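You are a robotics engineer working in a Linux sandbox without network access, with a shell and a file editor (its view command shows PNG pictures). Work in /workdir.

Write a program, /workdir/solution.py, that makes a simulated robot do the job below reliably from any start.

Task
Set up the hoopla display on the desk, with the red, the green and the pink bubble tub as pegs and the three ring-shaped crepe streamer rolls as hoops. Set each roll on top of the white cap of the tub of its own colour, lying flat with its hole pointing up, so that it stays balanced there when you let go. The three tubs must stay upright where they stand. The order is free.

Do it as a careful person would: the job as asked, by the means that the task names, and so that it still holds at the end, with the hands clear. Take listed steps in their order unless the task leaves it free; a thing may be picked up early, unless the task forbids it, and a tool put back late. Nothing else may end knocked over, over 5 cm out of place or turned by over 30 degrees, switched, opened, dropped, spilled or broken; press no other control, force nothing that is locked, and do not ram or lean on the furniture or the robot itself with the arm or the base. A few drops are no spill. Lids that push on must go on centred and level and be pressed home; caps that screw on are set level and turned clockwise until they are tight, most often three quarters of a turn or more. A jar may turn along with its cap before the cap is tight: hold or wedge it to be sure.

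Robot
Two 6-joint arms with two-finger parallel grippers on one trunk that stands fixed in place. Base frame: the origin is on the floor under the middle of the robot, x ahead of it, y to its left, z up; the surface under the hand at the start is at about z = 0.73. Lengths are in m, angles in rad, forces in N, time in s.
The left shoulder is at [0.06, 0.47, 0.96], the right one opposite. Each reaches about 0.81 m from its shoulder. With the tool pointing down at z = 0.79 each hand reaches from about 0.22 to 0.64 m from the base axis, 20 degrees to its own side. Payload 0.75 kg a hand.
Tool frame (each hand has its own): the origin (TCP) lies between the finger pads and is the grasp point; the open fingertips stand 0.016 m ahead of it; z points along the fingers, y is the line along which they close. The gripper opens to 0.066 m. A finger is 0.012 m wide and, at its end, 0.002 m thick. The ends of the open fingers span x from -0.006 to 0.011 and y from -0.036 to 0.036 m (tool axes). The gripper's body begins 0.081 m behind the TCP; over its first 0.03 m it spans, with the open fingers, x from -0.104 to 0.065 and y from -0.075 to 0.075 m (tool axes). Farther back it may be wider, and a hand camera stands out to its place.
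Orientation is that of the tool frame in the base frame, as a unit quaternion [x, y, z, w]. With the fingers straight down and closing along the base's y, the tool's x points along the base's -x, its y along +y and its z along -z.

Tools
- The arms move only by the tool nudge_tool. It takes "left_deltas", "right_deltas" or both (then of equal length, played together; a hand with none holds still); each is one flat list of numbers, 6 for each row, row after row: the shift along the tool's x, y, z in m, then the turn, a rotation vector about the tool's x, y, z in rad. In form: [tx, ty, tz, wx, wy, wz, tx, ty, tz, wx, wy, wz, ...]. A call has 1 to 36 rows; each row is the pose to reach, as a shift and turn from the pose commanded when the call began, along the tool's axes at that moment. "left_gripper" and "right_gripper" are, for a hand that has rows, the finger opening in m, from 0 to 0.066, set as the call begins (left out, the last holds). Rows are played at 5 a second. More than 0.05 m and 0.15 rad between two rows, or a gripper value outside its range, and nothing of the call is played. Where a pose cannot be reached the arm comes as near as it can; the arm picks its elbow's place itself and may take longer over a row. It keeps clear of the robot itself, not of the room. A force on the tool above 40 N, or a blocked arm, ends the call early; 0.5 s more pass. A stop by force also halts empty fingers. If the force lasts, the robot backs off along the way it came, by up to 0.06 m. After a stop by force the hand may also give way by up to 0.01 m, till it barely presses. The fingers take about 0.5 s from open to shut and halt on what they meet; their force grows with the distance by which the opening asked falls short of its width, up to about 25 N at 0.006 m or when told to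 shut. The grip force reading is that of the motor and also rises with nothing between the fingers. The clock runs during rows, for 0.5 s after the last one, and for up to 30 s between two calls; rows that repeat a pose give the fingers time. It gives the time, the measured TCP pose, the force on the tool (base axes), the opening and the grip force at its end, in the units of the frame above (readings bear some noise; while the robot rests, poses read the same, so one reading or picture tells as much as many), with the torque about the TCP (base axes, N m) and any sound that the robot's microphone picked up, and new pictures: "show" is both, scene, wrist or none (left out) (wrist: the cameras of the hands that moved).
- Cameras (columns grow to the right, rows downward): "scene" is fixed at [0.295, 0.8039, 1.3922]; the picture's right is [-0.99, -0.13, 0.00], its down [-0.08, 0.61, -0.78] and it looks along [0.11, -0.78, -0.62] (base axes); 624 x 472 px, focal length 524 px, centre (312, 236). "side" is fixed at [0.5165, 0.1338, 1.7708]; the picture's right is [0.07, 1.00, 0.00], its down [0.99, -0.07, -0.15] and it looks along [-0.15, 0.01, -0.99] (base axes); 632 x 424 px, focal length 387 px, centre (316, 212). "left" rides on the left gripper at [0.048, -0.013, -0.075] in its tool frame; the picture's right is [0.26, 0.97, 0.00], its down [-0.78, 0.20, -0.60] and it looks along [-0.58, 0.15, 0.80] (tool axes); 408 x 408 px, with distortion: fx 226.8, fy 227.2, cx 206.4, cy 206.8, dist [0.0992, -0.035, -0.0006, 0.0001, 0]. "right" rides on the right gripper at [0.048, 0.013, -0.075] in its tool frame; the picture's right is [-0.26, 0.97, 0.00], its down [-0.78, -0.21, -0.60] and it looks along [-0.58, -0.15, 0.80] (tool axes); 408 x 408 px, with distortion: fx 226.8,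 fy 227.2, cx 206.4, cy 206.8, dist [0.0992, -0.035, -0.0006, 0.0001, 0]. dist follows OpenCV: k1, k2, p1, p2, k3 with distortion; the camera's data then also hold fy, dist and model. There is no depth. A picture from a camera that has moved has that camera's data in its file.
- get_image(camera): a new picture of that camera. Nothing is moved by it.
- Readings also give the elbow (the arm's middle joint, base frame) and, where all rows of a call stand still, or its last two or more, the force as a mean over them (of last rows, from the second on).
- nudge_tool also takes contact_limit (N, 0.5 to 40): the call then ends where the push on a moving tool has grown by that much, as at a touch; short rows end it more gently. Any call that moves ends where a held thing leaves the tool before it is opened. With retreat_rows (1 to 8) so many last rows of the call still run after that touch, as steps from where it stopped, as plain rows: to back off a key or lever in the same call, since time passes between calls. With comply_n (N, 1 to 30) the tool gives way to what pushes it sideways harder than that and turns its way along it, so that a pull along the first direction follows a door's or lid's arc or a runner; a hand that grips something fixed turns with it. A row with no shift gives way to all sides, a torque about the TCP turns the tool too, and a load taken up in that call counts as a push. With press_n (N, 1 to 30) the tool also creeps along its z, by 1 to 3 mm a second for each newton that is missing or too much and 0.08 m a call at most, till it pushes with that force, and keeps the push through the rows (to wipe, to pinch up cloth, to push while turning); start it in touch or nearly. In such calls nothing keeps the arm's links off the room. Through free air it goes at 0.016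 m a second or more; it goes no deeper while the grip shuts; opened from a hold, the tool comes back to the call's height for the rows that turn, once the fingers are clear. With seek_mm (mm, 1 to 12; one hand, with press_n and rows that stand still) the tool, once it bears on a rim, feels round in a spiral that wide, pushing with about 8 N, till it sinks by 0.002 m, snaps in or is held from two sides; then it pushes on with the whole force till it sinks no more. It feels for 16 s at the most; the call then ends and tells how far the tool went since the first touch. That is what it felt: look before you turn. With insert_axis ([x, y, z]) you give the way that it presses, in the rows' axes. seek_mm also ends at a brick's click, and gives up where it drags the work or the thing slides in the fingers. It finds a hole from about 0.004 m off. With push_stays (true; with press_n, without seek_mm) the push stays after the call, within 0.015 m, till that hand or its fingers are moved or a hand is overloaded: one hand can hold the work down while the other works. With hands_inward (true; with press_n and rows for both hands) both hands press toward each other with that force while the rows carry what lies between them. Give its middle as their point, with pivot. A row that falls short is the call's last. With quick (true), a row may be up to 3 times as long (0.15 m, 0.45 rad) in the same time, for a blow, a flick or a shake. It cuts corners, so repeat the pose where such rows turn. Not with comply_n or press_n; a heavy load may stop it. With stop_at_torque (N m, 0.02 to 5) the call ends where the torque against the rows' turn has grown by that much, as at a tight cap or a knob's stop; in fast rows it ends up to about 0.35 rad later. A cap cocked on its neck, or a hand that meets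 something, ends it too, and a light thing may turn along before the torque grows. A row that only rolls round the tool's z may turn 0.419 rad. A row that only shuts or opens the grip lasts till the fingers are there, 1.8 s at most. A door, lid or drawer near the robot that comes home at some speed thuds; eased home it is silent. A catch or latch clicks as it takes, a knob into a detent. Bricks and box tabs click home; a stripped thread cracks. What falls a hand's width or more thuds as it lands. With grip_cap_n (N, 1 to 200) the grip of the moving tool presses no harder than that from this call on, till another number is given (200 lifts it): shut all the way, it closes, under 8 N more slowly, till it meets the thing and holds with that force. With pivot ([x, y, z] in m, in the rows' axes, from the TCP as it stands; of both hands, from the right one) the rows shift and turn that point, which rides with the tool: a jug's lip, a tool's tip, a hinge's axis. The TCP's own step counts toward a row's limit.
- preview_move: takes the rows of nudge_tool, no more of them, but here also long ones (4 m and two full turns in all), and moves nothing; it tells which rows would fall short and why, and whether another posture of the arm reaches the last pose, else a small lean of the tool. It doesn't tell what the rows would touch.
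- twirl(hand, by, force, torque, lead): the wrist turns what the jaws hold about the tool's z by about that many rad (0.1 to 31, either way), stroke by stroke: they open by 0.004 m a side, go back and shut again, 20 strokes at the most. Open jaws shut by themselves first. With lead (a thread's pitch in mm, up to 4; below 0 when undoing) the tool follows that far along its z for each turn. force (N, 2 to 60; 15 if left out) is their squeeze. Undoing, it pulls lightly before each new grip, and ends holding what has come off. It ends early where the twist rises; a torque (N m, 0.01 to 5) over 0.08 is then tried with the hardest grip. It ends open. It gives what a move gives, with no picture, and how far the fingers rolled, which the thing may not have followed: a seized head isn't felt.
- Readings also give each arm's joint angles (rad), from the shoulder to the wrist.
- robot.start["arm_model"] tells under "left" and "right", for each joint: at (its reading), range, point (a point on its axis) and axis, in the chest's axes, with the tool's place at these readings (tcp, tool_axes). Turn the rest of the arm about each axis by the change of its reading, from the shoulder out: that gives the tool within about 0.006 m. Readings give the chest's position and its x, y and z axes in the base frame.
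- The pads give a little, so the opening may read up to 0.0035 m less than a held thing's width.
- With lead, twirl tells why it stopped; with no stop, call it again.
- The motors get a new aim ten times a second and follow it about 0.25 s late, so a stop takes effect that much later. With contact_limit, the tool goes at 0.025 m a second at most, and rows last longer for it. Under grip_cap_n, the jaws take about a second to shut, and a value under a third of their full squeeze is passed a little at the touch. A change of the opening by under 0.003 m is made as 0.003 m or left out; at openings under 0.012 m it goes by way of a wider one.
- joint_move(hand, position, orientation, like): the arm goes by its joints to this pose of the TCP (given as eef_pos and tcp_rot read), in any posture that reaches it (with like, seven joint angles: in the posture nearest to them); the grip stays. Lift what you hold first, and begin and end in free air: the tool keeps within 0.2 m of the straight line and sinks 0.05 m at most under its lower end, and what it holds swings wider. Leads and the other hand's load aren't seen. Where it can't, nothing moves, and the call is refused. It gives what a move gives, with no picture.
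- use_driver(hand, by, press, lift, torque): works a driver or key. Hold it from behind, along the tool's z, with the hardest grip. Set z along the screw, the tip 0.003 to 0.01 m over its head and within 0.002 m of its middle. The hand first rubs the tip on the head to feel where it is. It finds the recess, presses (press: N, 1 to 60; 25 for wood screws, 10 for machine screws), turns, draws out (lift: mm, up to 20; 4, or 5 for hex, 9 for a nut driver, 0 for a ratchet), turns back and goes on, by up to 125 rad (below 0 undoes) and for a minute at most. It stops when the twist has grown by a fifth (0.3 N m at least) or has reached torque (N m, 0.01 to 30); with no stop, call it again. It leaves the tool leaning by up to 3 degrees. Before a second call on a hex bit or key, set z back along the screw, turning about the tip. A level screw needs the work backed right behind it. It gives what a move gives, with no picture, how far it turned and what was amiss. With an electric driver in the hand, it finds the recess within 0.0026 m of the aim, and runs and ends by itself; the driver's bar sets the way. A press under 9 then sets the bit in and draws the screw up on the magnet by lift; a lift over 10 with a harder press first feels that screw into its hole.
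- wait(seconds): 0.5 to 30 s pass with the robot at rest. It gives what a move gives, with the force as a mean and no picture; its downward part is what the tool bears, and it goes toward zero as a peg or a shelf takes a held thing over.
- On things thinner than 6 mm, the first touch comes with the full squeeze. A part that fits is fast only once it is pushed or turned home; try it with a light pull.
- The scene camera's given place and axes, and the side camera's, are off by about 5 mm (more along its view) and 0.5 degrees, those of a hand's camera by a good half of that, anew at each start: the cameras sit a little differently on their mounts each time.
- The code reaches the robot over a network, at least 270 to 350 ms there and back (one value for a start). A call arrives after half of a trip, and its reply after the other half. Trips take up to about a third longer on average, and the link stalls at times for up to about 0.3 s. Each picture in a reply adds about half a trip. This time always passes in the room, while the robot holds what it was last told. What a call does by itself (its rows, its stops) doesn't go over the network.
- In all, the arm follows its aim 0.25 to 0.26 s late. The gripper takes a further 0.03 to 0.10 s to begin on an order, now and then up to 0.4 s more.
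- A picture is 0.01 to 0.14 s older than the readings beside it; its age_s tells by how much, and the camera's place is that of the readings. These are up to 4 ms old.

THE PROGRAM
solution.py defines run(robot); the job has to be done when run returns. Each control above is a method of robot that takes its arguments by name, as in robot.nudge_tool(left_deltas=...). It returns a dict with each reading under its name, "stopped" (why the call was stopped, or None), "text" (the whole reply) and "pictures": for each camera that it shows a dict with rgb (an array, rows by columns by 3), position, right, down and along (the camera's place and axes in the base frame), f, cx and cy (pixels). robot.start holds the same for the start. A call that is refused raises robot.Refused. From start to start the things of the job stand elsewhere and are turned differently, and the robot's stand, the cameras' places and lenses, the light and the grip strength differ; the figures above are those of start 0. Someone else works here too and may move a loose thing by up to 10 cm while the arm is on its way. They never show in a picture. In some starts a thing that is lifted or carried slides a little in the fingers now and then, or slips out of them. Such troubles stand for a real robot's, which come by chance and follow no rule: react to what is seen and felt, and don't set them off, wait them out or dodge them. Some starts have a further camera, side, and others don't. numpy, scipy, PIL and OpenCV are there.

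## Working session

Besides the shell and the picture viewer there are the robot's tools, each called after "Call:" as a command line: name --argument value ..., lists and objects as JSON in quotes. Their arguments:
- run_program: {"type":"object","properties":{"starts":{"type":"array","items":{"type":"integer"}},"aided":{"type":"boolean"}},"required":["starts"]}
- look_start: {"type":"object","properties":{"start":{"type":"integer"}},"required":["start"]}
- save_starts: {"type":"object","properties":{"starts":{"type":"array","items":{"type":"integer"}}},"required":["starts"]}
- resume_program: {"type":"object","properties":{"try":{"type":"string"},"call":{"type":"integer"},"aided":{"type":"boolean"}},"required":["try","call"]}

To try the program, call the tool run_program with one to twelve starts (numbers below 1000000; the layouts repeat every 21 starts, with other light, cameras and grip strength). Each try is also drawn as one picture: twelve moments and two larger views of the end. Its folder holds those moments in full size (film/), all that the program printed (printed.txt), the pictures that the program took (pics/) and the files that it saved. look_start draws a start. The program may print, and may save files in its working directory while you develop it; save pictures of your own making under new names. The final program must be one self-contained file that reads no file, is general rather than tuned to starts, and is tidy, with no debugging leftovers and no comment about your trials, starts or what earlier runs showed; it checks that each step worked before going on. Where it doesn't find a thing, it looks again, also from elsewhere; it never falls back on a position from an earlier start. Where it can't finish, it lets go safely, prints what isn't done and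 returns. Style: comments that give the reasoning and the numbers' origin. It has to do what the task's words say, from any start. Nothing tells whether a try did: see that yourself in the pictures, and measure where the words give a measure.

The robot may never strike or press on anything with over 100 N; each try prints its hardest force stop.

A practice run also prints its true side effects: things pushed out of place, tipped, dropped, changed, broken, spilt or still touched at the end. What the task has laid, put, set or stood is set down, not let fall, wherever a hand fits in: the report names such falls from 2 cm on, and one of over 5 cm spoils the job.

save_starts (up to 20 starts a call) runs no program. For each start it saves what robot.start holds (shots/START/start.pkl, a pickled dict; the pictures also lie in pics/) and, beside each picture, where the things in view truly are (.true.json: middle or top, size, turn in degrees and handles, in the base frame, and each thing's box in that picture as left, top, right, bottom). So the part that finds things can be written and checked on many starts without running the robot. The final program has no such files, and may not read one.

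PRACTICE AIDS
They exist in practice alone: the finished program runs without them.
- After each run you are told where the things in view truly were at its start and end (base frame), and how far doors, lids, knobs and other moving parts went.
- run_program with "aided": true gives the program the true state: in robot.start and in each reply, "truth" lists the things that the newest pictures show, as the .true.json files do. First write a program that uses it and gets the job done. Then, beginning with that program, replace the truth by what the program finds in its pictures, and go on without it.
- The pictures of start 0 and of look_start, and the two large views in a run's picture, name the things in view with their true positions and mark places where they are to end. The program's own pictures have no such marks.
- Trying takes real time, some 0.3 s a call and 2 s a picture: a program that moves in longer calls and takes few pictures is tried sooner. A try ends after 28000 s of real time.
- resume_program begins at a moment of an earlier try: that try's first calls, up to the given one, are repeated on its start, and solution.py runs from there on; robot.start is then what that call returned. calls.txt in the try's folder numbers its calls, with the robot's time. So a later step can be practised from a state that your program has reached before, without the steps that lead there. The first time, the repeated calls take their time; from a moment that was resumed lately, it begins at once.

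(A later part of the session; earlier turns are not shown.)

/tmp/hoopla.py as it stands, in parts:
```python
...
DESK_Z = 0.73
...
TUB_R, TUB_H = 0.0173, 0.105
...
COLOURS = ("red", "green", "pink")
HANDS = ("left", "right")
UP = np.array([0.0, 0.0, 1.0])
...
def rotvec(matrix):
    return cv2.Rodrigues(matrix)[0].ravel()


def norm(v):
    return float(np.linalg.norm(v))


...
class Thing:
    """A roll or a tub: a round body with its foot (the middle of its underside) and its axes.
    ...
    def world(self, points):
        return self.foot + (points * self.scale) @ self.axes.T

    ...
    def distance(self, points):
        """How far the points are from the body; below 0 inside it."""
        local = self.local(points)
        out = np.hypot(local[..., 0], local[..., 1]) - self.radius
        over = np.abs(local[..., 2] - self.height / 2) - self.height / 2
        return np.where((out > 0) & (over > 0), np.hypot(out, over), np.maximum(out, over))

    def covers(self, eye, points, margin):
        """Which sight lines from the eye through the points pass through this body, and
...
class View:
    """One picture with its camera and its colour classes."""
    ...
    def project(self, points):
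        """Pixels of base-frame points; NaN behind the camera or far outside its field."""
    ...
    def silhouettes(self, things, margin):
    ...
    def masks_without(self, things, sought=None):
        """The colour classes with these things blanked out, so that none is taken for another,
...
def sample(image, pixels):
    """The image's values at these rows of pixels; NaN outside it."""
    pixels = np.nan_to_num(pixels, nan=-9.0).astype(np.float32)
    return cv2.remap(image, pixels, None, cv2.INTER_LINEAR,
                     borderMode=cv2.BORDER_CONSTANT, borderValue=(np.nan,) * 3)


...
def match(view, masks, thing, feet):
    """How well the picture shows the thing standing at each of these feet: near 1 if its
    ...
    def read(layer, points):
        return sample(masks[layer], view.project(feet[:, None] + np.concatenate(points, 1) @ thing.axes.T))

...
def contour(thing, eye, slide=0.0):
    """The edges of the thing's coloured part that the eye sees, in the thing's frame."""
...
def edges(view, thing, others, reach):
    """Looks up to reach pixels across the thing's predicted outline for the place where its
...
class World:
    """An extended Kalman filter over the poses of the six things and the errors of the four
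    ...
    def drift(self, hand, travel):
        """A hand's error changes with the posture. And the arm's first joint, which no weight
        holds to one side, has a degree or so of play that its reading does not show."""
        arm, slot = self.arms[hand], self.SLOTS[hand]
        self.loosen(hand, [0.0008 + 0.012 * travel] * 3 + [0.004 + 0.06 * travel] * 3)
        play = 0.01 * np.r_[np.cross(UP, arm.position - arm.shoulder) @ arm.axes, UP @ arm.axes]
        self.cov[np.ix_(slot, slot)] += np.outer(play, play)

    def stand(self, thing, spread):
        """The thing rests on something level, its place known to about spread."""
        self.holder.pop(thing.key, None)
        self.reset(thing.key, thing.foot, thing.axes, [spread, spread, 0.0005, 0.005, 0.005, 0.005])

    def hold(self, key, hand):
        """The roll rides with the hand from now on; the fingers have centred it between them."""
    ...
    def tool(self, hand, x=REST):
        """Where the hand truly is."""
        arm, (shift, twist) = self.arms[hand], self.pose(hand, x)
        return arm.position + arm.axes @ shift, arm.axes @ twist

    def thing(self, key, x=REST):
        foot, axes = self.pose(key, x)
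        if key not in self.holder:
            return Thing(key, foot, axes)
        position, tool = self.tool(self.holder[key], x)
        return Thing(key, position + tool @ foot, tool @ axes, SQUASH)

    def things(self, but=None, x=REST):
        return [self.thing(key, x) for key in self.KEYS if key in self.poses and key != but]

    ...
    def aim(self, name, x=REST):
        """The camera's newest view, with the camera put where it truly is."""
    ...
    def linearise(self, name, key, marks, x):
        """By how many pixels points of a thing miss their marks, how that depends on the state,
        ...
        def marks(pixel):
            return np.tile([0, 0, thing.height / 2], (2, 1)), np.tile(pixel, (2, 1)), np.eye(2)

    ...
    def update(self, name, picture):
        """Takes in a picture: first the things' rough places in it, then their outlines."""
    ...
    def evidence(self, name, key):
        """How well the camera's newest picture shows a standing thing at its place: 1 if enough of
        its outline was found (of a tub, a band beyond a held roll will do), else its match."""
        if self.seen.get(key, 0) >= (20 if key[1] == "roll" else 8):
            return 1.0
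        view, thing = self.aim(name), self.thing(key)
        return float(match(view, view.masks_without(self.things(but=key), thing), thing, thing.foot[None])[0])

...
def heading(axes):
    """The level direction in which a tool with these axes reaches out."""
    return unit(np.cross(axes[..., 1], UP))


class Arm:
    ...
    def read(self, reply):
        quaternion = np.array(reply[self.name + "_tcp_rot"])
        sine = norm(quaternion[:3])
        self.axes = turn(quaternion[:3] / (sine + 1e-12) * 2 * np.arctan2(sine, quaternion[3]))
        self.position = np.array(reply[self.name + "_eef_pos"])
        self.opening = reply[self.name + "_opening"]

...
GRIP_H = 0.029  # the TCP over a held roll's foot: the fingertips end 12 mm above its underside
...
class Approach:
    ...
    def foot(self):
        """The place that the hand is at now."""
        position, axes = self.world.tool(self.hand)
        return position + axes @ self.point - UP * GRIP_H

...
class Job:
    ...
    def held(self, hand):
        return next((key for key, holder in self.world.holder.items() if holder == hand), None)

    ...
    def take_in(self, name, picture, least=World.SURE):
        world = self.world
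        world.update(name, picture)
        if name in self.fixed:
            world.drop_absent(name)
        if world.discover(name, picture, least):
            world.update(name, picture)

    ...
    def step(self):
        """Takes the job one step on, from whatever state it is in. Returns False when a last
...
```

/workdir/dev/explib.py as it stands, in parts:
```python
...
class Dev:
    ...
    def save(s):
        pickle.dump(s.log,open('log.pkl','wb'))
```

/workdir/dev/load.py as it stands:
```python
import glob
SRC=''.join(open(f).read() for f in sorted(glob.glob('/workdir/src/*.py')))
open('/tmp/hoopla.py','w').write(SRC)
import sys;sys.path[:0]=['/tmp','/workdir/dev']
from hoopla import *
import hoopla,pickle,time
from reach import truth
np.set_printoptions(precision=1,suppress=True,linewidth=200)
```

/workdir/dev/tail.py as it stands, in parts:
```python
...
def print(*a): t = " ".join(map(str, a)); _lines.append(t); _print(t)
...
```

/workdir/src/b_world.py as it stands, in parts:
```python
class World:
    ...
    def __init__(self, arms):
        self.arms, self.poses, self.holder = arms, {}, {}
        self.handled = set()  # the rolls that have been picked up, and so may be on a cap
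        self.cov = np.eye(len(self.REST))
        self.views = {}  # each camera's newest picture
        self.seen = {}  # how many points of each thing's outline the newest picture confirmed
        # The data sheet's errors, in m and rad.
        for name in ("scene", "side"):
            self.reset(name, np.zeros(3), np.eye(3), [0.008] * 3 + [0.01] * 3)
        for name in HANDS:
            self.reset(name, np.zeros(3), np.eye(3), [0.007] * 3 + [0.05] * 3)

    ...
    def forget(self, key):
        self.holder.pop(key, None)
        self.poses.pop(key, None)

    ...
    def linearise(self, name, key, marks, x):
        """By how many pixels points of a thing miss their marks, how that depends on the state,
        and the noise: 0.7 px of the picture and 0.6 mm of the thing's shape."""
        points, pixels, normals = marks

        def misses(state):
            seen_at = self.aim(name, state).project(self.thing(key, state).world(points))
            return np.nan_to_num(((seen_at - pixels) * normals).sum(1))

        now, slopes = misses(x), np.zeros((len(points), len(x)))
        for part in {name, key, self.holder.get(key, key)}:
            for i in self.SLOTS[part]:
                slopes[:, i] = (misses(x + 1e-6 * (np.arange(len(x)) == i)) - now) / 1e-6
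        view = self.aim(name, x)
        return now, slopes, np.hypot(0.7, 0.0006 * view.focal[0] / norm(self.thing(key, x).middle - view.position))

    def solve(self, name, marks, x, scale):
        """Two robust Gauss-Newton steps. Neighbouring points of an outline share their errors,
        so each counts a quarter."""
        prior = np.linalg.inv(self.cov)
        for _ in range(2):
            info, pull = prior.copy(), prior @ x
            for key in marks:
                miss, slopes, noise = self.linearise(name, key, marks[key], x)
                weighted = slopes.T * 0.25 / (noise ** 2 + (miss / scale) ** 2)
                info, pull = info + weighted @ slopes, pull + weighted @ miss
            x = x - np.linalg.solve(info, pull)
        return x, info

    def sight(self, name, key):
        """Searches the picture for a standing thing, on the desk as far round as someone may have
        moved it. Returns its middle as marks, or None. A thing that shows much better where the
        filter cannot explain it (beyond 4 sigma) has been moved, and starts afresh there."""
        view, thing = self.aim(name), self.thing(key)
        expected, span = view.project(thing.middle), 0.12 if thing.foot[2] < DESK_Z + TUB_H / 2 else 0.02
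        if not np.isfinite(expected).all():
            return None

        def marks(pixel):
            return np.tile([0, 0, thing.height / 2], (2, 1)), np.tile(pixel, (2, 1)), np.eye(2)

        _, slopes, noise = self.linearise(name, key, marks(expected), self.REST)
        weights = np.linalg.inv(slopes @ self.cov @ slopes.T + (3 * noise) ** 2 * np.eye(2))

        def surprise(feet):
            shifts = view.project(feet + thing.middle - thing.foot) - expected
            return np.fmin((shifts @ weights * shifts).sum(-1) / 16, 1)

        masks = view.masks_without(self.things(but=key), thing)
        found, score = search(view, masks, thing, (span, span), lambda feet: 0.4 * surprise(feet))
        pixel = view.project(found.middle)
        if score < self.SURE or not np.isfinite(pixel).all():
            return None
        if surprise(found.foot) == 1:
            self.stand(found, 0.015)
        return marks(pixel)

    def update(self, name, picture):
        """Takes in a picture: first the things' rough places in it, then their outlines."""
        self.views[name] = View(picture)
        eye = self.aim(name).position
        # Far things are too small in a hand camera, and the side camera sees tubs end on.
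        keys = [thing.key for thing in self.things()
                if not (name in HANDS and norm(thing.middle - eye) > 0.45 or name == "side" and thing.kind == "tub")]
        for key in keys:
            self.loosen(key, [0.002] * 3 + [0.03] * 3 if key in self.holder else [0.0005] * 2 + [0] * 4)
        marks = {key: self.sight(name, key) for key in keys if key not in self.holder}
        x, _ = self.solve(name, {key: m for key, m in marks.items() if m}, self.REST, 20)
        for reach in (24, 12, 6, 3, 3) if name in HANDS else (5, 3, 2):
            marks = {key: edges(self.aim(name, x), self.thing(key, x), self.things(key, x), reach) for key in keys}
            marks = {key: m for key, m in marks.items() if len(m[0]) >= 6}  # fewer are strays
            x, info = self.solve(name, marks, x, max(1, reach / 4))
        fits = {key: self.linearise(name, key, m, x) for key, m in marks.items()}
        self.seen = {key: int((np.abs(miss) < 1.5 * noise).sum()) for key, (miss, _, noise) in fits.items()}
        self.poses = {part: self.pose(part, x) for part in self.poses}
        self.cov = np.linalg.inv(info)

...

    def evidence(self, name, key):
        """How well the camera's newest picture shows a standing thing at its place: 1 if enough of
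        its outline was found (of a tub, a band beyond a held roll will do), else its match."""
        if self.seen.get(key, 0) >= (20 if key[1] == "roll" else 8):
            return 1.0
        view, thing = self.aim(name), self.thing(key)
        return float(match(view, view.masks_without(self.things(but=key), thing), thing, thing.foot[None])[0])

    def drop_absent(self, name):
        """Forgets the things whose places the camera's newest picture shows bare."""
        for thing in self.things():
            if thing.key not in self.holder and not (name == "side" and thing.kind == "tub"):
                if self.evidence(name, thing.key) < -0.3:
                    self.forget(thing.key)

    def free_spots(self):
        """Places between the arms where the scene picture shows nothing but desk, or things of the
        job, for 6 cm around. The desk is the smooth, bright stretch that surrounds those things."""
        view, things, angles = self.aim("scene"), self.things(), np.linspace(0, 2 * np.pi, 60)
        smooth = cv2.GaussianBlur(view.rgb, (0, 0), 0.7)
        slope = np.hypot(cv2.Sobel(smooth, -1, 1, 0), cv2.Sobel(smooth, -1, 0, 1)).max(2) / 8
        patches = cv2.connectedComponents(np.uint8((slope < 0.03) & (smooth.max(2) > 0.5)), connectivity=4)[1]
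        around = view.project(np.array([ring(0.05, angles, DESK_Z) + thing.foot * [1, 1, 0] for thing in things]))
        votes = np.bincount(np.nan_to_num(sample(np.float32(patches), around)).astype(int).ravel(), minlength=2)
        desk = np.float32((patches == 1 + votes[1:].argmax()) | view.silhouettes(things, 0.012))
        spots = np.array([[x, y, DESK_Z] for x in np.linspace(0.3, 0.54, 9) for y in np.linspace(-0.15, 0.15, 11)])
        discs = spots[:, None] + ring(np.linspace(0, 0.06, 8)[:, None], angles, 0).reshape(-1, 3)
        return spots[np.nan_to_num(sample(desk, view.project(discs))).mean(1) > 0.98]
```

```bash
cd /workdir/dev && cat > replay.py <<'EOF'
from load import *
class Stop(BaseException):pass
class Replay:
    class Refused(Exception):pass
    def __init__(s,run,upto):
        s.log=pickle.load(open(f'../runs/{run}/log.pkl','rb'));s.start=s.log[0][2];s.i=0;s.upto=upto
    def __getattr__(s,name):
        def call(**a):
            s.i+=1
            if s.i>s.upto or s.i>=len(s.log) or s.log[s.i][0]!=name: raise Stop
            return s.log[s.i][2]
        return call
def upto(run,n,hook=None):
    r=Replay(run,n);job=Job(r)
    if hook:hook(job)
    try:
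        for _ in range(50):
            try:
                if not job.step():break
            except Setback as e: print(r.i,e)
    except Stop: pass
    return job
def draw(w,name,keys=None,z=3):
    v=w.aim(name);im=cv2.resize((v.rgb*255).astype(np.uint8),None,fx=z,fy=z,interpolation=cv2.INTER_CUBIC)
    for t in w.things():
        for p in v.project(t.world(contour(t,v.position))):
            if np.isfinite(p).all():cv2.circle(im,tuple(((p+.5)*z).astype(int)),1,(255,255,255),-1)
        for p in edges(v,t,w.things(t.key),3)[1]: cv2.circle(im,tuple(((p+.5)*z).astype(int)),2,(0,0,255),-1)
    return im
EOF
cat > v1.py <<'EOF'
from replay import *
from PIL import Image
out=[]
_f=World.forget
def f(w,k):
    v=w.aim('left');t=w.thing(k);print(k,'evidence',w.evidence('left',k),w.seen)
    im=draw(w,'left')[:330,400:900]
    m=np.dstack([v.masks['red'],v.masks['pink'],v.masks['hidden']])*255
    out.append(np.r_[im,cv2.resize(m.astype(np.uint8),None,fx=3,fy=3,interpolation=0)[:330,400:900]])
    hsv=cv2.cvtColor(v.rgb,cv2.COLOR_RGB2HSV)
    for y in (5,20,45,60): print(y,hsv[y,185:190,0].round(),hsv[y,195:260:3,0].round(),(hsv[y,195:260:3,1]*100).round(),sep='\n')
    _f(w,k)
World.forget=f
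upto('009_start6006',14)
Image.fromarray(np.concatenate(out,1)).save('../m.png')
EOF
python v1.py
```

```text
('red', 'tub') evidence 0.076171875 {('red', 'roll'): 60, ('red', 'tub'): 7, ('green', 'roll'): 20}
5
[38. 39. 38. 38. 37.]
[36. 36. 36. 31. 25. 21. 20. 25. 31. 36. 37. 38. 37. 35. 32. 23. 17. 16. 17. 19. 20. 27.]
[26. 25. 24. 35. 56. 62. 63. 49. 38. 33. 33. 33. 35. 38. 40. 56. 68. 65. 57. 63. 62. 36.]
20
[37. 37. 37. 37. 37.]
[37. 37. 34. 37. 40. 40. 39. 39. 37. 39. 39. 39. 38. 37. 37. 39. 37. 38. 40. 38. 36. 34.]
[31. 30. 38. 33. 34. 30. 31. 30. 31. 30. 30. 31. 33. 38. 39. 36. 43. 38. 34. 40. 44. 35.]
45
[37. 37. 37. 37. 37.]
[35. 25. 20. 18. 18. 21. 21. 17. 15. 15. 16. 15. 15. 15. 14. 12. 12. 11. 16. 28. 37. 36.]
[35. 54. 64. 67. 66. 52. 51. 65. 68. 70. 70. 70. 69. 70. 73. 78. 77. 52. 69. 50. 39. 35.]
60
[38. 38. 38. 37. 37.]
[23. 18. 15. 14. 14. 13. 13. 13. 12. 12. 13. 12. 12. 13. 14. 14. 13. 16. 20. 23. 30. 38.]
[60. 66. 69. 70. 72. 71. 73. 73. 73. 73. 74. 74. 74. 74. 74. 74. 65. 53. 64. 59. 50. 36.]
14 the red tub is not seen where it was
```

View /workdir/m.png

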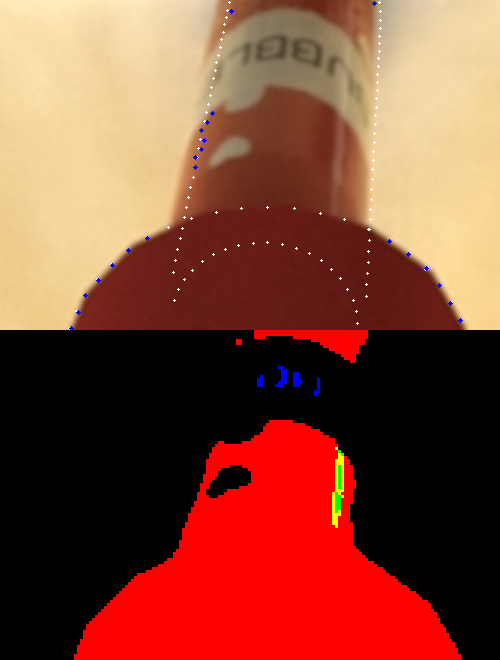

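```bash
cd /workdir/dev && cat > v2.py <<'EOF'
from replay import *
from PIL import Image
out=[];run=sys.argv[1];calls=list(map(int,sys.argv[2:]))
_u=World.update
def hook(job):
    def u(w,name,pic):
        _u(w,name,pic)
        if name in HANDS and job.robot.i in calls: out.append(draw(w,name)[:420,400:860]);print(job.robot.i,w.seen,w.poses[name][0]*1000)
    World.update=u
upto(run,max(calls),hook)
Image.fromarray(np.concatenate(out,1)).save('../m.png')
EOF
python v2.py 009_start1001 51 52 56 58
```

```text
51 {('red', 'roll'): 57, ('red', 'tub'): 23} [ 2.2  3.7 -4.7]
52 {('red', 'roll'): 59, ('red', 'tub'): 11} [ 2.7  4.8 -4.6]
56 {('red', 'roll'): 55, ('red', 'tub'): 14} [ 9.6  6.4 -5.6]
58 {('red', 'roll'): 55, ('red', 'tub'): 27} [10.3  6.  -7.7]
```

View /workdir/m.png

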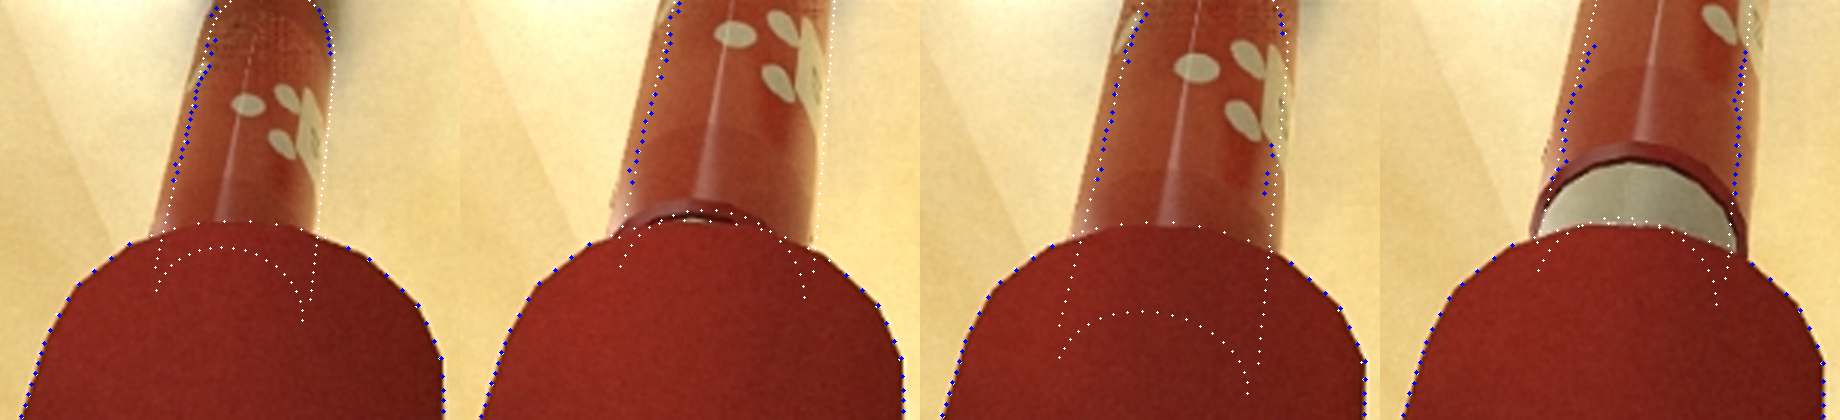

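```bash
cd /workdir/dev && nproc && ls ../runs && cat > t_filter.py <<'EOF'
"""Filter-only replay of logged runs: error of (held roll - tub) against the truth at the last stations."""
from load import *
import glob,re,os,multiprocessing as mp
cv2.setNumThreads(1)
def one(f):
    log=pickle.load(open(f,'rb'));txt={int(l[:3]):l for l in open(f[:-3]+'txt') if re.match(r'\s*\d+ t=',l)}
    class R: start=log[0][2]
    job=Job(R);w=job.world;out=[]
    for i,(n,a,r) in enumerate(log[1:],1):
        if n=='get_image': job.take_in(a['camera'],r['pictures'][a['camera']]);continue
        h='left' if 'left_deltas' in a else 'right';arm=job.arms[h];g=a.get(h+'_gripper');key=job.held(h)
        if g==0:
            p=w.tool(h)[0];w.hold(min((t for t in w.things() if t.kind=='roll'),key=lambda t:norm(t.middle-p)).key,h)
        elif g and key:
            ft=w.thing(key).foot;w.stand(Thing(key,np.r_[ft[:2],DESK_Z+TUB_H*(ft[2]>.79)]),.003)
        p,A=arm.position,arm.axes;arm.read(r);w.drift(h,norm(arm.position-p)+.2*norm(rotvec(A.T@arm.axes)))
        for name in('scene',h):
            if name in r['pictures']:w.update(name,r['pictures'][name])
        key=job.held(h)
        if key and h in r['pictures'] and (key[0],'tub') in w.poses:
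            ro,tu=w.thing(key),w.thing((key[0],'tub'));T=r.get('truth',[])
            d=ro.foot-tu.foot-UP*TUB_H
            if norm(d)<.11 and d[2]>-.01 and norm(d[:2])<.06 and T:
                try:
                    tr=min((t for t in T if 'crepe' in t['name']),key=lambda t:norm(t['centre']-ro.middle));tt=min((t for t in T if 'bubble' in t['name']),key=lambda t:norm(t['centre']-tu.middle))
                except ValueError: continue
                hd=heading(arm.axes);B=np.array([hd,np.cross(UP,hd),UP]);e=B@(ro.middle-tr['centre']-tu.middle+tt['centre'])*1000
                st=0 if d[2]>.06 else 1 if d[2]>.028 else 2 if 'touch' not in txt.get(i,'') else 3
                v=w.aim(h);m=float(match(v,v.masks_without(w.things(but=tu.key),tu),tu,tu.foot[None])[0])
                out.append((f.split('/')[2],i,key[0],st,e,w.seen.get(tu.key,0),m,np.degrees(np.arccos(-w.poses[key][1][2,2]))))
    return out
if __name__=='__main__':
    fs=sorted(sum((glob.glob(f'../runs/{p}_start*/log.pkl') for p in sys.argv[1:]),[]))
    with mp.Pool() as P: O=sum(P.map(one,fs,1),[])
    pickle.dump(O,open('/tmp/O.pkl','wb'))
    for c in COLOURS:
        for st in range(4):
            o=[x for x in O if x[2]==c and x[3]==st and not('6006' in x[0] and x[1]>15)];E=np.array([x[4] for x in o]);S=np.array([x[5] for x in o]);M=np.array([x[6] for x in o])
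            print(f'{c:5s}',st,len(o),'mean',E.mean(0),'std',E.std(0),'max',np.abs(E).max(0),'seen',np.percentile(S,[0,10,50]),'match',(np.percentile(M,[0,10,50])*100).round())
    E=np.array([x[4] for x in O if x[3]==2 and not('6006' in x[0] and x[1]>15)]);print('rms',np.sqrt((E**2).mean(0)).round(2).tolist())
    for x in O:
        if x[3]>=2 and norm(x[4][:2])>4.5:print(x)
EOF
time OMP_NUM_THREADS=1 OPENBLAS_NUM_THREADS=1 python t_filter.py 007 008 009
```

```text
2
003_start0
004_start0
005_start1
005_start4
006_start1
007_start0
007_start11
007_start16
007_start3
007_start5
007_start6
008_start10
008_start11
008_start12
008_start13
008_start14
008_start15
008_start16
008_start2
008_start4
008_start7
008_start8
008_start9
009_start1001
009_start17
009_start18
009_start19
009_start20
009_start2002
009_start22
009_start3003
009_start4004
009_start5005
009_start6006
009_start7007
red   0 28 mean [-0.5 -0.   0.7] std [1.5 2.2 1.5] max [5.  8.1 4.4] seen [13.  19.  28.5] match [-5. 16. 38.]
red   1 28 mean [ 0.2 -0.1  1.1] std [1.2 0.8 1.1] max [4.2 1.5 3.4] seen [10.  15.4 21. ] match [ 5. 22. 31.]
red   2 35 mean [-0.7 -0.1  1.2] std [1.9 0.7 1.5] max [7.6 1.8 7.6] seen [ 7.   9.8 17. ] match [ 3. 12. 26.]
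red   3 28 mean [-1.3  0.3  1.7] std [2.1 0.8 1.4] max [8.3 1.9 4.5] seen [10.  10.7 15. ] match [ 6. 16. 22.]
green 0 28 mean [-0.6 -0.   0.2] std [1.1 0.6 0.9] max [3.3 1.3 2. ] seen [ 6.  14.6 29. ] match [16. 22. 37.]
green 1 28 mean [-0.5  0.   0.2] std [0.7 0.5 0.9] max [2.6 1.2 2.2] seen [10.  18.2 30. ] match [ 2.  9. 34.]
green 2 29 mean [-0.6  0.2  0.3] std [0.9 0.7 0.8] max [2.8 2.  1.7] seen [13. 15. 22.] match [ 6. 16. 29.]
green 3 28 mean [-0.9  0.3  0.9] std [1.4 0.7 1.1] max [4.6 2.4 4. ] seen [10.  12.7 18. ] match [22. 24. 29.]
pink  0 28 mean [-0.7  0.2  0.4] std [1. 1. 1.] max [2.6 3.1 2.5] seen [14.  19.7 27.5] match [16. 25. 34.]
pink  1 28 mean [-0.6  0.3  0.4] std [0.7 0.6 1.1] max [2.2 1.7 2.7] seen [12.  17.8 25.5] match [ 5. 20. 35.]
pink  2 31 mean [-0.9  0.5  0.3] std [1.3 0.6 1.2] max [4.2 2.  2.9] seen [ 9. 11. 20.] match [ 6. 16. 29.]
pink  3 28 mean [-1.1  0.2  0.9] std [1.7 0.8 1.1] max [5.  2.4 3.1] seen [ 5.   8.7 17. ] match [-0. 18. 25.]
rms [1.64, 0.74, 1.43]
('008_start13', 54, 'pink', 2, array([-4.2,  1.7,  1.8]), 27, 0.154296875, np.float64(26.639925644146434))
('008_start13', 58, 'pink', 3, array([-5. ,  0.8,  3. ]), 25, 0.205078125, np.float64(27.36172804741394))
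('008_start16', 37, 'green', 3, array([-4.6,  1.8,  4. ]), 34, 0.3759765625, np.float64(20.754271495998758))
('009_start1001', 56, 'red', 3, array([-5. , -0.3, -0.6]), 16, 0.1875, np.float64(28.63869064263943))
('009_start1001', 57, 'red', 2, array([-7.1, -0.4,  0.4]), 22, 0.127197265625, np.float64(28.21378958708143))
('009_start1001', 58, 'red', 2, array([-7.6, -0.6,  2.1]), 27, 0.1875, np.float64(28.023969232115018))
('009_start1001', 62, 'red', 3, array([-8.3, -0.2,  1.5]), 22, 0.25, np.float64(29.29339581854575))
real	1m31.875s
user	2m56.785s
sys	0m1.384s
```

```bash
cd /workdir/dev && cat > v3.py <<'EOF'
from load import *
from PIL import Image
O=pickle.load(open('/tmp/O.pkl','rb'))
rows=[]
for c in COLOURS:
    o=sorted([x for x in O if x[2]==c and x[3]==2 and not('6006' in x[0] and x[1]>15)],key=lambda x:x[5])
    o=o[:5]+o[-3:]
    ims=[]
    for x in o:
        log=pickle.load(open(f'../runs/{x[0]}/log.pkl','rb'));P=log[x[1]][2]['pictures'];h=[k for k in P if k in HANDS][0]
        x0=165 if h=='left' else 123
        ims.append(cv2.resize(np.asarray(P[h]['rgb'])[:120,x0:x0+120,:3],None,fx=2,fy=2,interpolation=cv2.INTER_CUBIC))
    rows.append(np.concatenate(ims,1))
Image.fromarray(np.concatenate(rows)).save('../m.png')
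EOF
python v3.py
```

```text
(no output)
```

View /workdir/m.png

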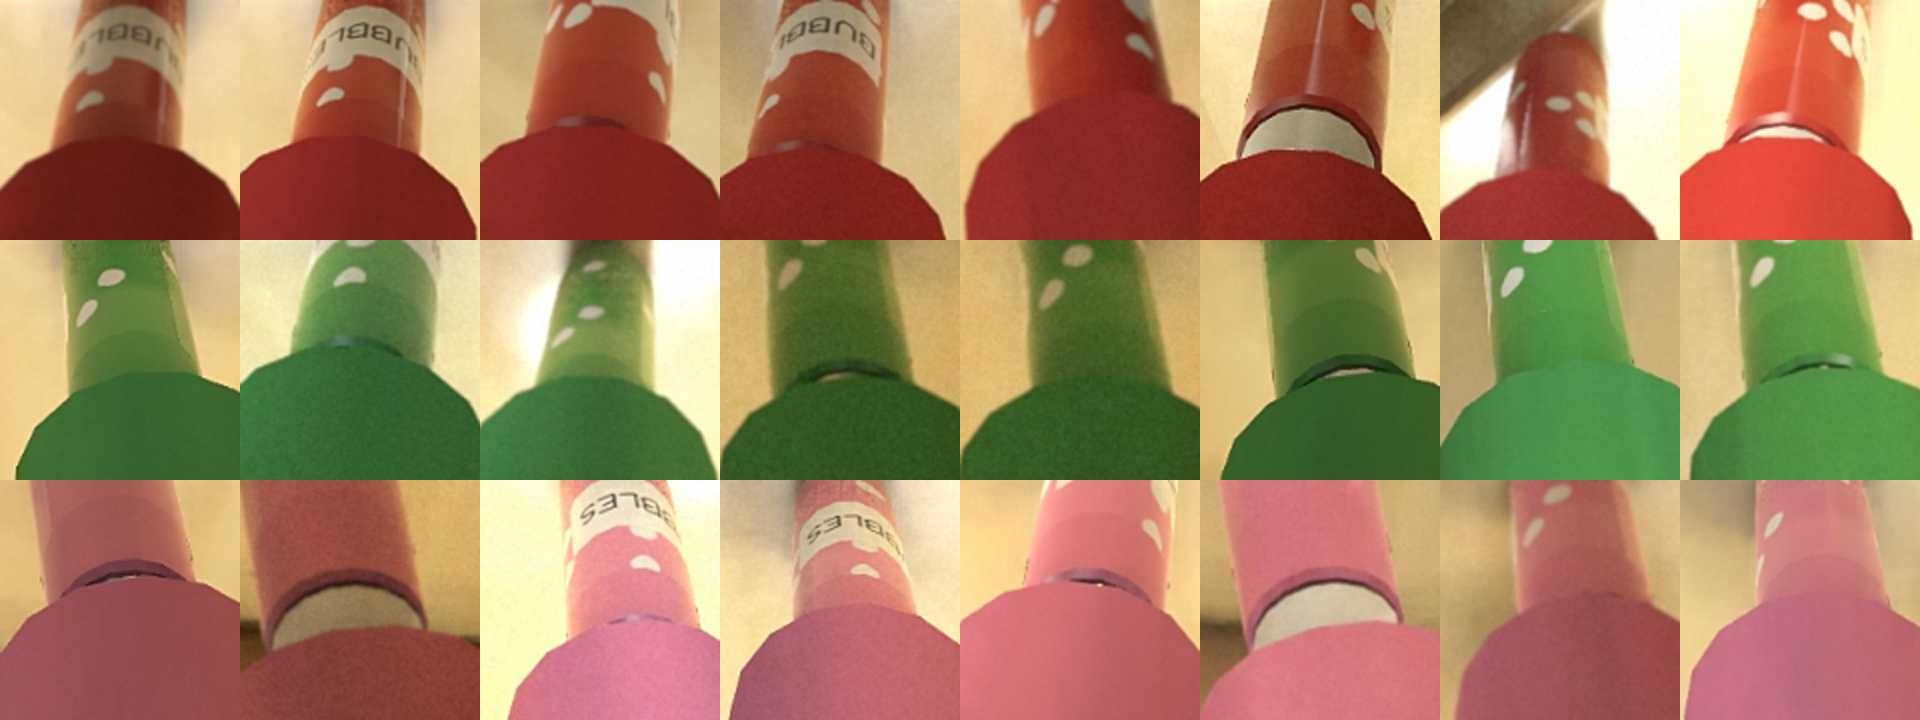

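```bash
cd /workdir/dev && cat > t_var.py <<'EOF'
import os,sys
import t_filter as TF
from load import *
MODE=os.environ['MODE'];SW=float(os.environ.get('SW',1.5))
def solve(self, name, marks, x, scale):
    prior = np.linalg.inv(self.cov)
    for _ in range(2):
        info, pull = prior.copy(), prior @ x
        for key in marks:
            miss, slopes, noise = self.linearise(name, key, marks[key], x)
            weights = 0.25 / (noise ** 2 + (miss / scale) ** 2)
            W=np.diag(weights)
            if key[1]=='tub' and len(miss)>2:
                view=self.aim(name,x);s=SW*1e-3*view.focal[0]/norm(self.thing(key,x).middle-view.position)
                W=W-np.outer(weights,weights)/(weights.sum()+1/s**2)
            info, pull = info + slopes.T@W @ slopes, pull + slopes.T@W @ miss
        x = x - np.linalg.solve(info, pull)
    return x, info
def edges2(view, thing, others, reach):
    if thing.kind=='roll': return E0(view,thing,others,reach)
    points = contour(thing, view.position)
    pixels = view.project(thing.world(points))
    along = view.project(thing.world(contour(thing, view.position, 0.1))) - pixels
    normals = np.column_stack([-along[:, 1], along[:, 0]])
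    normals /= np.linalg.norm(normals, axis=1, keepdims=True) + 1e-12
    m=int(2*0.003*view.focal[0]/norm(thing.middle-view.position))
    offsets = np.arange(-2*reach - 8-m, 2*reach + 9)/2
    lines = pixels[:, None] + offsets[:, None] * normals[:, None]
    sw=np.lib.stride_tricks.sliding_window_view
    inner = sw(sample(view.masks[thing.colour], lines), 5, axis=1).mean(2)
    fall = np.nan_to_num(sw(inner[:, 2:-10],m+1,axis=1).max(2) - inner[:, 10+m:-2], nan=-1)
    RGB=sample(view.rgb, lines)[:,m:];offsets=offsets[m:]
    step=np.nan_to_num(np.linalg.norm(RGB[:,10:-6]-RGB[:,6:-10],axis=2))
    if 'C' in MODE: step=step/(0.05+np.nan_to_num(np.linalg.norm(RGB[:,16:]-RGB[:,11:-5],axis=2)))/10
    index = (np.where(fall>0.7,step,-1) - 0.05 * np.abs(offsets[8:-8]) / reach).argmax(1)
    rows = np.arange(len(points))
    window = rows[:, None], index[:, None] + np.arange(17)
    rgb, hidden = RGB[window], sample(view.masks["hidden"], lines)[:,m:][window]
    inside, outside = rgb[:, 2:5].mean(1), rgb[:, 12:15].mean(1)
    contrast = ((outside - inside) ** 2).sum(1)
    blend = ((rgb[:, 4:13] - inside[:, None]) * (outside - inside)[:, None]).sum(2) / (contrast[:, None] + 1e-9)
    found = offsets[index + 8] + 0.5 * (4.5 - np.clip(blend, 0, 1).sum(1))
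    good = (fall[rows, index] > 0.7) & (contrast > 0.01) & (hidden[:, 12:].mean(1) < 0.5) & np.isfinite(found)
    for other in others:
        hit, in_front = other.covers(view.position, thing.world(points), 0.003)
        alike = (other.colour == "green") == (thing.colour == "green")
        good &= ~(hit if alike else in_front)
    return points[good], (pixels + found[:, None] * normals)[good], normals[good]
E0=hoopla.edges
if 'A' in MODE: World.solve=solve
if 'B' in MODE: hoopla.edges=edges2
if __name__=='__main__':
    src=open('t_filter.py').read().split("if __name__=='__main__':")[1]
    exec('if 1:'+src,TF.__dict__)
EOF
export OMP_NUM_THREADS=1 OPENBLAS_NUM_THREADS=1; for m in A B BC; do echo == $m; MODE=$m python t_var.py 007 008 009 | grep -v ' [01] 2[0-9] mean' | cut -c1-150; done
```

```text
== A
red   2 35 mean [0.3 0.1 0.3] std [1.  0.7 0.9] max [3.6 1.8 2. ] seen [ 3.   5.4 15. ] match [-0. 19. 28.]
red   3 28 mean [0.4 0.4 0.8] std [1.3 0.9 0.8] max [3.7 2.  2.5] seen [ 3.  6. 11.] match [-2. 16. 25.]
green 2 29 mean [-0.2  0.1 -0.2] std [0.7 0.6 0.7] max [2.4 2.7 1.8] seen [ 0.  10.6 21. ] match [ 6. 16. 31.]
green 3 28 mean [-0.1  0.3  0.4] std [0.7 0.7 0.9] max [1.7 2.4 2. ] seen [ 3.  9. 17.] match [19. 22. 29.]
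pink  2 31 mean [-0.3  0.2 -0.5] std [0.7 0.4 1. ] max [2.2 1.1 2.5] seen [ 0.  8. 17.] match [12. 16. 31.]
pink  3 28 mean [-0.3  0.   0.1] std [0.9 0.6 1.1] max [2.4 1.2 1.9] seen [ 0.   5.4 14. ] match [ 9. 16. 26.]
rms [0.88, 0.62, 0.93]
== B
red   2 35 mean [0.7 0.3 0.1] std [1.1 0.7 1.2] max [3.1 2.4 2.5] seen [10.  12.4 19. ] match [ 4. 22. 28.]
red   3 28 mean [0.8 0.6 0.6] std [1.2 0.7 1.2] max [3.1 1.9 3.3] seen [10. 12. 18.] match [ 6. 19. 25.]
green 2 29 mean [ 0.3 -0.  -0.1] std [1.1 0.6 0.7] max [4.7 2.3 1.8] seen [16.  18.8 24. ] match [ 3. 16. 28.]
green 3 28 mean [0.6 0.1 0.5] std [1.1 0.8 1.1] max [3.4 2.4 3.2] seen [10. 13. 19.] match [19. 22. 31.]
pink  2 31 mean [-0.   0.1 -0.1] std [1.1 0.8 1. ] max [2.6 2.7 1.8] seen [13. 15. 20.] match [10. 19. 31.]
pink  3 28 mean [ 0.3 -0.2  0.4] std [1.4 0.7 0.9] max [3.5 1.8 2.6] seen [12.  13.4 18. ] match [16. 19. 28.]
rms [1.16, 0.71, 1.01]
('008_start13', 37, 'green', 2, array([-4.7,  2.3, -1.8]), 38, 0.2626953125, np.float64(20.84816683931268))
== BC
red   2 35 mean [0.9 0.4 0.1] std [1.2 0.8 1.4] max [3.9 2.6 3.2] seen [10. 13. 18.] match [15. 22. 30.]
red   3 28 mean [1.  0.7 0.6] std [1.4 0.9 1.4] max [3.1 2.4 4.5] seen [11. 12. 19.] match [ 6. 19. 25.]
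green 2 29 mean [ 0.6 -0.  -0.4] std [1.1 0.6 0.7] max [4.1 2.2 2.2] seen [15.  17.8 23. ] match [ 3. 16. 28.]
green 3 28 mean [1.  0.2 0.1] std [1.2 0.8 1.1] max [3.2 2.3 3.5] seen [10.  13.  17.5] match [19. 24. 31.]
pink  2 31 mean [ 0.5  0.  -0.4] std [0.9 0.8 1. ] max [2.  2.3 2.1] seen [12. 15. 19.] match [ 8. 18. 31.]
pink  3 28 mean [ 0.8 -0.2  0.1] std [1.4 0.8 0.9] max [2.8 1.9 2.2] seen [ 9.  10.7 16.5] match [12. 18. 31.]
rms [1.3, 0.76, 1.15]
('008_start13', 37, 'green', 2, array([-4.1,  2.2, -1.3]), 34, 0.28125, np.float64(20.84930635181839))
```

```bash
cd /workdir && cp -r src /tmp/src_009 && python - <<'EOF'
import re
p='src/b_world.py';s=open(p).read()
def rep(a,b):
    global s
    assert s.count(a)==1,a
    s=s.replace(a,b)
rep('''        self.seen = {}  # how many points of each thing's outline the newest picture confirmed
''','')
rep('''        """By how many pixels points of a thing miss their marks, how that depends on the state,
        and the noise: 0.7 px of the picture and 0.6 mm of the thing's shape."""''',
'''        """By how many pixels points of a thing miss their marks, how that depends on the state,
        and how many pixels a mm of the thing spans."""''')
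rep('''        return now, slopes, np.hypot(0.7, 0.0006 * view.focal[0] / norm(self.thing(key, x).middle - view.position))
''','''        return now, slopes, 0.001 * view.focal[0] / norm(self.thing(key, x).middle - view.position)
''')
rep('''        """Two robust Gauss-Newton steps. Neighbouring points of an outline share their errors,
        so each counts a quarter."""''',
'''        """Two robust Gauss-Newton steps. A point is good to 0.7 px and 0.6 mm, but neighbours share
        their errors, so each counts a quarter. A tub's glossy flanks mirror the desk, which can
        move its whole outline a mm or two inward: its seeming width says little of its distance."""''')
rep('''                miss, slopes, noise = self.linearise(name, key, marks[key], x)
                weighted = slopes.T * 0.25 / (noise ** 2 + (miss / scale) ** 2)
''','''                miss, slopes, mm = self.linearise(name, key, marks[key], x)
                scatter = 4 * np.diag(0.7 ** 2 + (0.6 * mm) ** 2 + (miss / scale) ** 2)
                weighted = np.linalg.solve(scatter + (1.5 * mm) ** 2 * (key[1] == "tub"), slopes).T
''')
rep('''        _, slopes, noise = self.linearise(name, key, marks(expected), self.REST)
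        weights = np.linalg.inv(slopes @ self.cov @ slopes.T + (3 * noise) ** 2 * np.eye(2))
''','''        _, slopes, mm = self.linearise(name, key, marks(expected), self.REST)
        weights = np.linalg.inv(slopes @ self.cov @ slopes.T + 4 * (1 + mm ** 2) * np.eye(2))  # good to 2 px and 2 mm
''')
rep('''        fits = {key: self.linearise(name, key, m, x) for key, m in marks.items()}
        self.seen = {key: int((np.abs(miss) < 1.5 * noise).sum()) for key, (miss, _, noise) in fits.items()}
''','')
a=s.index('    def evidence(');b=s.index('    def free_spots')
s=s[:a]+'''    def evidence(self, name, key):
        """The share of a standing thing's place in the camera's newest picture that has its colour,
        of what is not hidden; NaN if nearly all of it is."""
        view, thing = self.aim(name), self.thing(key)
        masks = view.masks_without(self.things(but=key), thing)
        shown = view.silhouettes([thing], -0.002) & (masks["hidden"] == 0)
        return masks[thing.colour][shown].mean() if shown.sum() > 150 else np.nan

    def drop_absent(self, name):
        """Forgets the things whose places the camera's newest picture shows bare."""
        for thing in self.things():
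            if thing.key not in self.holder and not (name == "side" and thing.kind == "tub"):
                if self.evidence(name, thing.key) < 0.15:
                    self.forget(thing.key)

'''+s[b:]
open(p,'w').write(s)
EOF
cd dev && python - <<'EOF'
s=open('t_filter.py').read()
s=s.replace("w.seen.get(tu.key,0),m","w.evidence(h,tu.key)*100,m")
s=s.replace("        key=job.held(h)\n        if key and h in","""        if h in r['pictures'] and i in txt and not job.held(h):
            t=min((t for t in w.things() if t.kind=='roll'),key=lambda t:norm(t.middle-w.tool(h)[0]));up=w.tool(h)[0][2]-t.foot[2]-GRIP_H
            if up<.07: out.append((f.split('/')[2],i,t.colour,'after' if 'withdraw' in txt[i] else 'pick',up,w.evidence(h,t.key)*100))
        key=job.held(h)
        if key and h in""")
s=s.replace("r['pictures'][a['camera']]);continue","""r['pictures'][a['camera']]);out+=[(f.split('/')[2],i,t.colour,a['camera']+t.kind,0,w.evidence(a['camera'],t.key)*100) for t in w.things() if t.key not in w.holder];continue""")
s=s.replace("    for c in COLOURS:\n","""    for k in('pick','after','sceneroll','scenetub','sideroll'):
        for c in COLOURS:
            o=[x for x in O if x[2]==c and x[3]==k];S=np.array([x[5] for x in o]);print(k,c,len(o),np.isnan(S).sum(),np.nanpercentile(S,[0,1,10,50]),[x[:2] for x in o if not x[5]>(70 if 'tub' not in k else 30)][:6])
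    O=[x for x in O if len(x)>6]
    for c in COLOURS:
""")
open('t_filter.py','w').write(s)
EOF
export OMP_NUM_THREADS=1 OPENBLAS_NUM_THREADS=1; python t_filter.py 007 008 009 | cut -c1-250
```

```text
pick red 100 0 [  8.   27.3 100.  100. ] [('007_start11', 57), ('008_start7', 7)]
pick green 106 0 [  0.    5.1 100.  100. ] [('008_start14', 22), ('009_start7007', 22)]
pick pink 105 0 [ 87.4  87.5  99.6 100. ] []
after red 28 0 [ 99.8  99.9 100.  100. ] []
after green 31 0 [100. 100. 100. 100.] []
after pink 32 0 [ 58.1  66.4 100.  100. ] [('008_start16', 58)]
sceneroll red 62 0 [ 95.9  98.3 100.  100. ] []
sceneroll green 73 0 [ 99.   99.4 100.  100. ] []
sceneroll pink 73 0 [ 86.   86.9  99.9 100. ] []
scenetub red 73 0 [26.5 30.5 41.3 65.7] [('009_start4004', 3)]
scenetub green 73 1 [37.2 38.2 49.9 67.2] [('008_start8', 60)]
scenetub pink 73 0 [34.3 39.7 50.6 68.7] []
sideroll red 62 0 [ 95.8  96.8  98.8 100. ] []
sideroll green 73 0 [ 98.5  99.2  99.8 100. ] []
sideroll pink 73 0 [ 47.2  82.8  99.6 100. ] [('008_start16', 62)]
red   0 28 mean [ 0.  -0.3  0.1] std [1.2 1.6 1.3] max [2.9 4.8 3.1] seen [41.7 48.6 66. ] match [ 6. 19. 38.]
red   1 28 mean [ 0.3 -0.   0.3] std [0.9 0.8 0.9] max [3.4 1.7 2.4] seen [50.6 54.9 70.5] match [ 1. 24. 33.]
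red   2 35 mean [0.3 0.1 0.2] std [1.  0.7 0.9] max [3.6 1.6 2. ] seen [43.1 56.4 75.9] match [-0. 18. 28.]
red   3 28 mean [0.4 0.4 0.8] std [1.3 0.9 0.8] max [3.7 1.9 2.5] seen [42.  56.5 77.4] match [-2. 16. 25.]
green 0 28 mean [-0.3 -0.  -0.4] std [1.1 0.7 0.9] max [3.8 1.4 3. ] seen [ 1.1  8.8 76.1] match [17. 22. 38.]
green 1 28 mean [-0.2  0.  -0.4] std [0.7 0.4 0.9] max [2.1 0.8 2.5] seen [25.  36.3 84.8] match [-0.  5. 34.]
green 2 29 mean [-0.2  0.1 -0.2] std [0.7 0.6 0.6] max [2.2 2.4 1.6] seen [68.  79.2 91.6] match [ 6. 16. 31.]
green 3 28 mean [-0.1  0.3  0.4] std [0.7 0.7 0.9] max [1.8 2.2 2. ] seen [67.8 90.2 96.4] match [17. 22. 29.]
pink  0 28 mean [-0.4 -0.  -0.3] std [1.1 1.1 1.1] max [2.2 3.3 3.4] seen [10.5 45.2 75.9] match [19. 25. 34.]
pink  1 28 mean [-0.3  0.1 -0.3] std [0.6 0.5 1. ] max [1.7 1.6 2.6] seen [37.2 52.7 89.1] match [ 6. 20. 38.]
pink  2 31 mean [-0.3  0.2 -0.5] std [0.7 0.4 1. ] max [2.2 1.2 2.5] seen [50.8 70.9 94.8] match [12. 16. 31.]
pink  3 28 mean [-0.3  0.   0.1] std [0.9 0.6 1.1] max [2.4 1.2 1.9] seen [46.6 66.2 93.9] match [ 9. 16. 25.]
rms [0.87, 0.6, 0.93]
```

```bash
cd /workdir/dev && cat > v4.py <<'EOF'
from load import *
from PIL import Image
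O=pickle.load(open('/tmp/O.pkl','rb'))
o=sorted([x for x in O if len(x)>6 and not('6006' in x[0] and x[1]>15)],key=lambda x:x[5])[:7]+[x for x in O if x[0]=='008_start16' and x[1]==58]
A=[];B=[]
for x in o:
    print(x[:4],x[5])
    log=pickle.load(open(f'../runs/{x[0]}/log.pkl','rb'));P=log[x[1]][2]['pictures'];h=[k for k in P if k in HANDS][0]
    x0=165 if h=='left' else 123;v=View(P[h]);sl=np.s_[:120,x0:x0+120] if len(x)>6 else np.s_[60:300,84:324]
    A.append(cv2.resize(np.asarray(P[h]['rgb'])[sl][...,:3],(240,240),interpolation=cv2.INTER_CUBIC))
    B.append(cv2.resize((np.dstack([v.masks['red'],v.masks[x[2]],v.masks['hidden']])[sl]*255).astype(np.uint8),(240,240),interpolation=0))
    if len(x)>6: hsv=cv2.cvtColor(v.rgb,cv2.COLOR_RGB2HSV);print(hsv[40,x0+30:x0+90:3,0].round(),(hsv[40,x0+30:x0+90:3,1]*100).round(),sep='\n')
Image.fromarray(np.r_[np.concatenate(A,1),np.concatenate(B,1)]).save('../m.png')
EOF
python v4.py
```

```text
('008_start9', 31, 'green', 0) 1.0869565
[36. 36. 35. 36. 39. 35. 38. 32. 37. 37. 42. 37. 36. 40. 34. 39. 38. 38. 36. 37.]
[51. 50. 50. 31.  9.  9.  9. 10. 10. 10. 10. 10. 10. 10. 10. 10.  9. 10. 31. 47.]
('009_start18', 52, 'green', 0) 1.8259025
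[ 32.  32.  32.  60.   0.   0.   0.   0.   0.   0. 300.   0. 300.   0. 300.   0.  60.   0.  60.  43.]
[55. 56. 54.  5.  0.  0.  0.  0.  0.  0.  0.  0.  0.  0.  0.  0.  0.  0.  3. 35.]
('008_start2', 47, 'green', 0) 7.165109
[42. 40. 41. 39. 37. 42. 47. 44. 49. 53. 49. 47. 49. 53. 54. 60. 40. 53. 54. 52.]
[42. 42. 43. 42. 39.  9.  4.  4.  4.  4.  4.  4.  5.  4.  4.  3.  4.  4.  4.  3.]
('009_start3003', 27, 'green', 0) 9.509967
[30. 30. 28. 36. 31. 32. 34. 34. 31. 31. 32. 34. 32. 30. 30. 31. 33. 29. 29. 32.]
[58. 56. 41. 10.  9.  9. 10.  9.  9. 10. 10. 10.  9.  9.  9. 10. 11. 11. 17. 35.]
('009_start4004', 12, 'pink', 0) 10.482284
[34. 35. 51. 78. 69. 73. 68. 69. 68. 66. 67. 72. 66. 72. 72. 66. 67. 73. 46. 40.]
[48. 45. 10.  5.  3.  4.  4.  3.  4.  5.  4.  5.  5.  5.  5.  5.  4.  4. 11. 46.]
('008_start7', 38, 'green', 0) 12.516297
[ 41.  40.  41.  40.  37. 210. 213. 203. 206. 210. 218. 207. 214. 206. 206. 210. 210. 210. 206. 204.]
[38. 38. 38. 30.  4.  3.  4.  3.  3.  3.  3.  4.  3.  3.  3.  3.  3.  3.  3.  2.]
('009_start2002', 29, 'green', 0) 13.301967
[ 36.  37.  36.  35.  35.  40.  84.  84.  83.  69.  90.  72. 100.  83.  86.  77.  77.  51.  60.  60.]
[48. 49. 47. 48. 39.  9.  2.  2.  3.  3.  2.  2.  2.  3.  3.  3.  3.  3.  2.  2.]
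('008_start16', 58, 'pink', 'after') 58.082466
```

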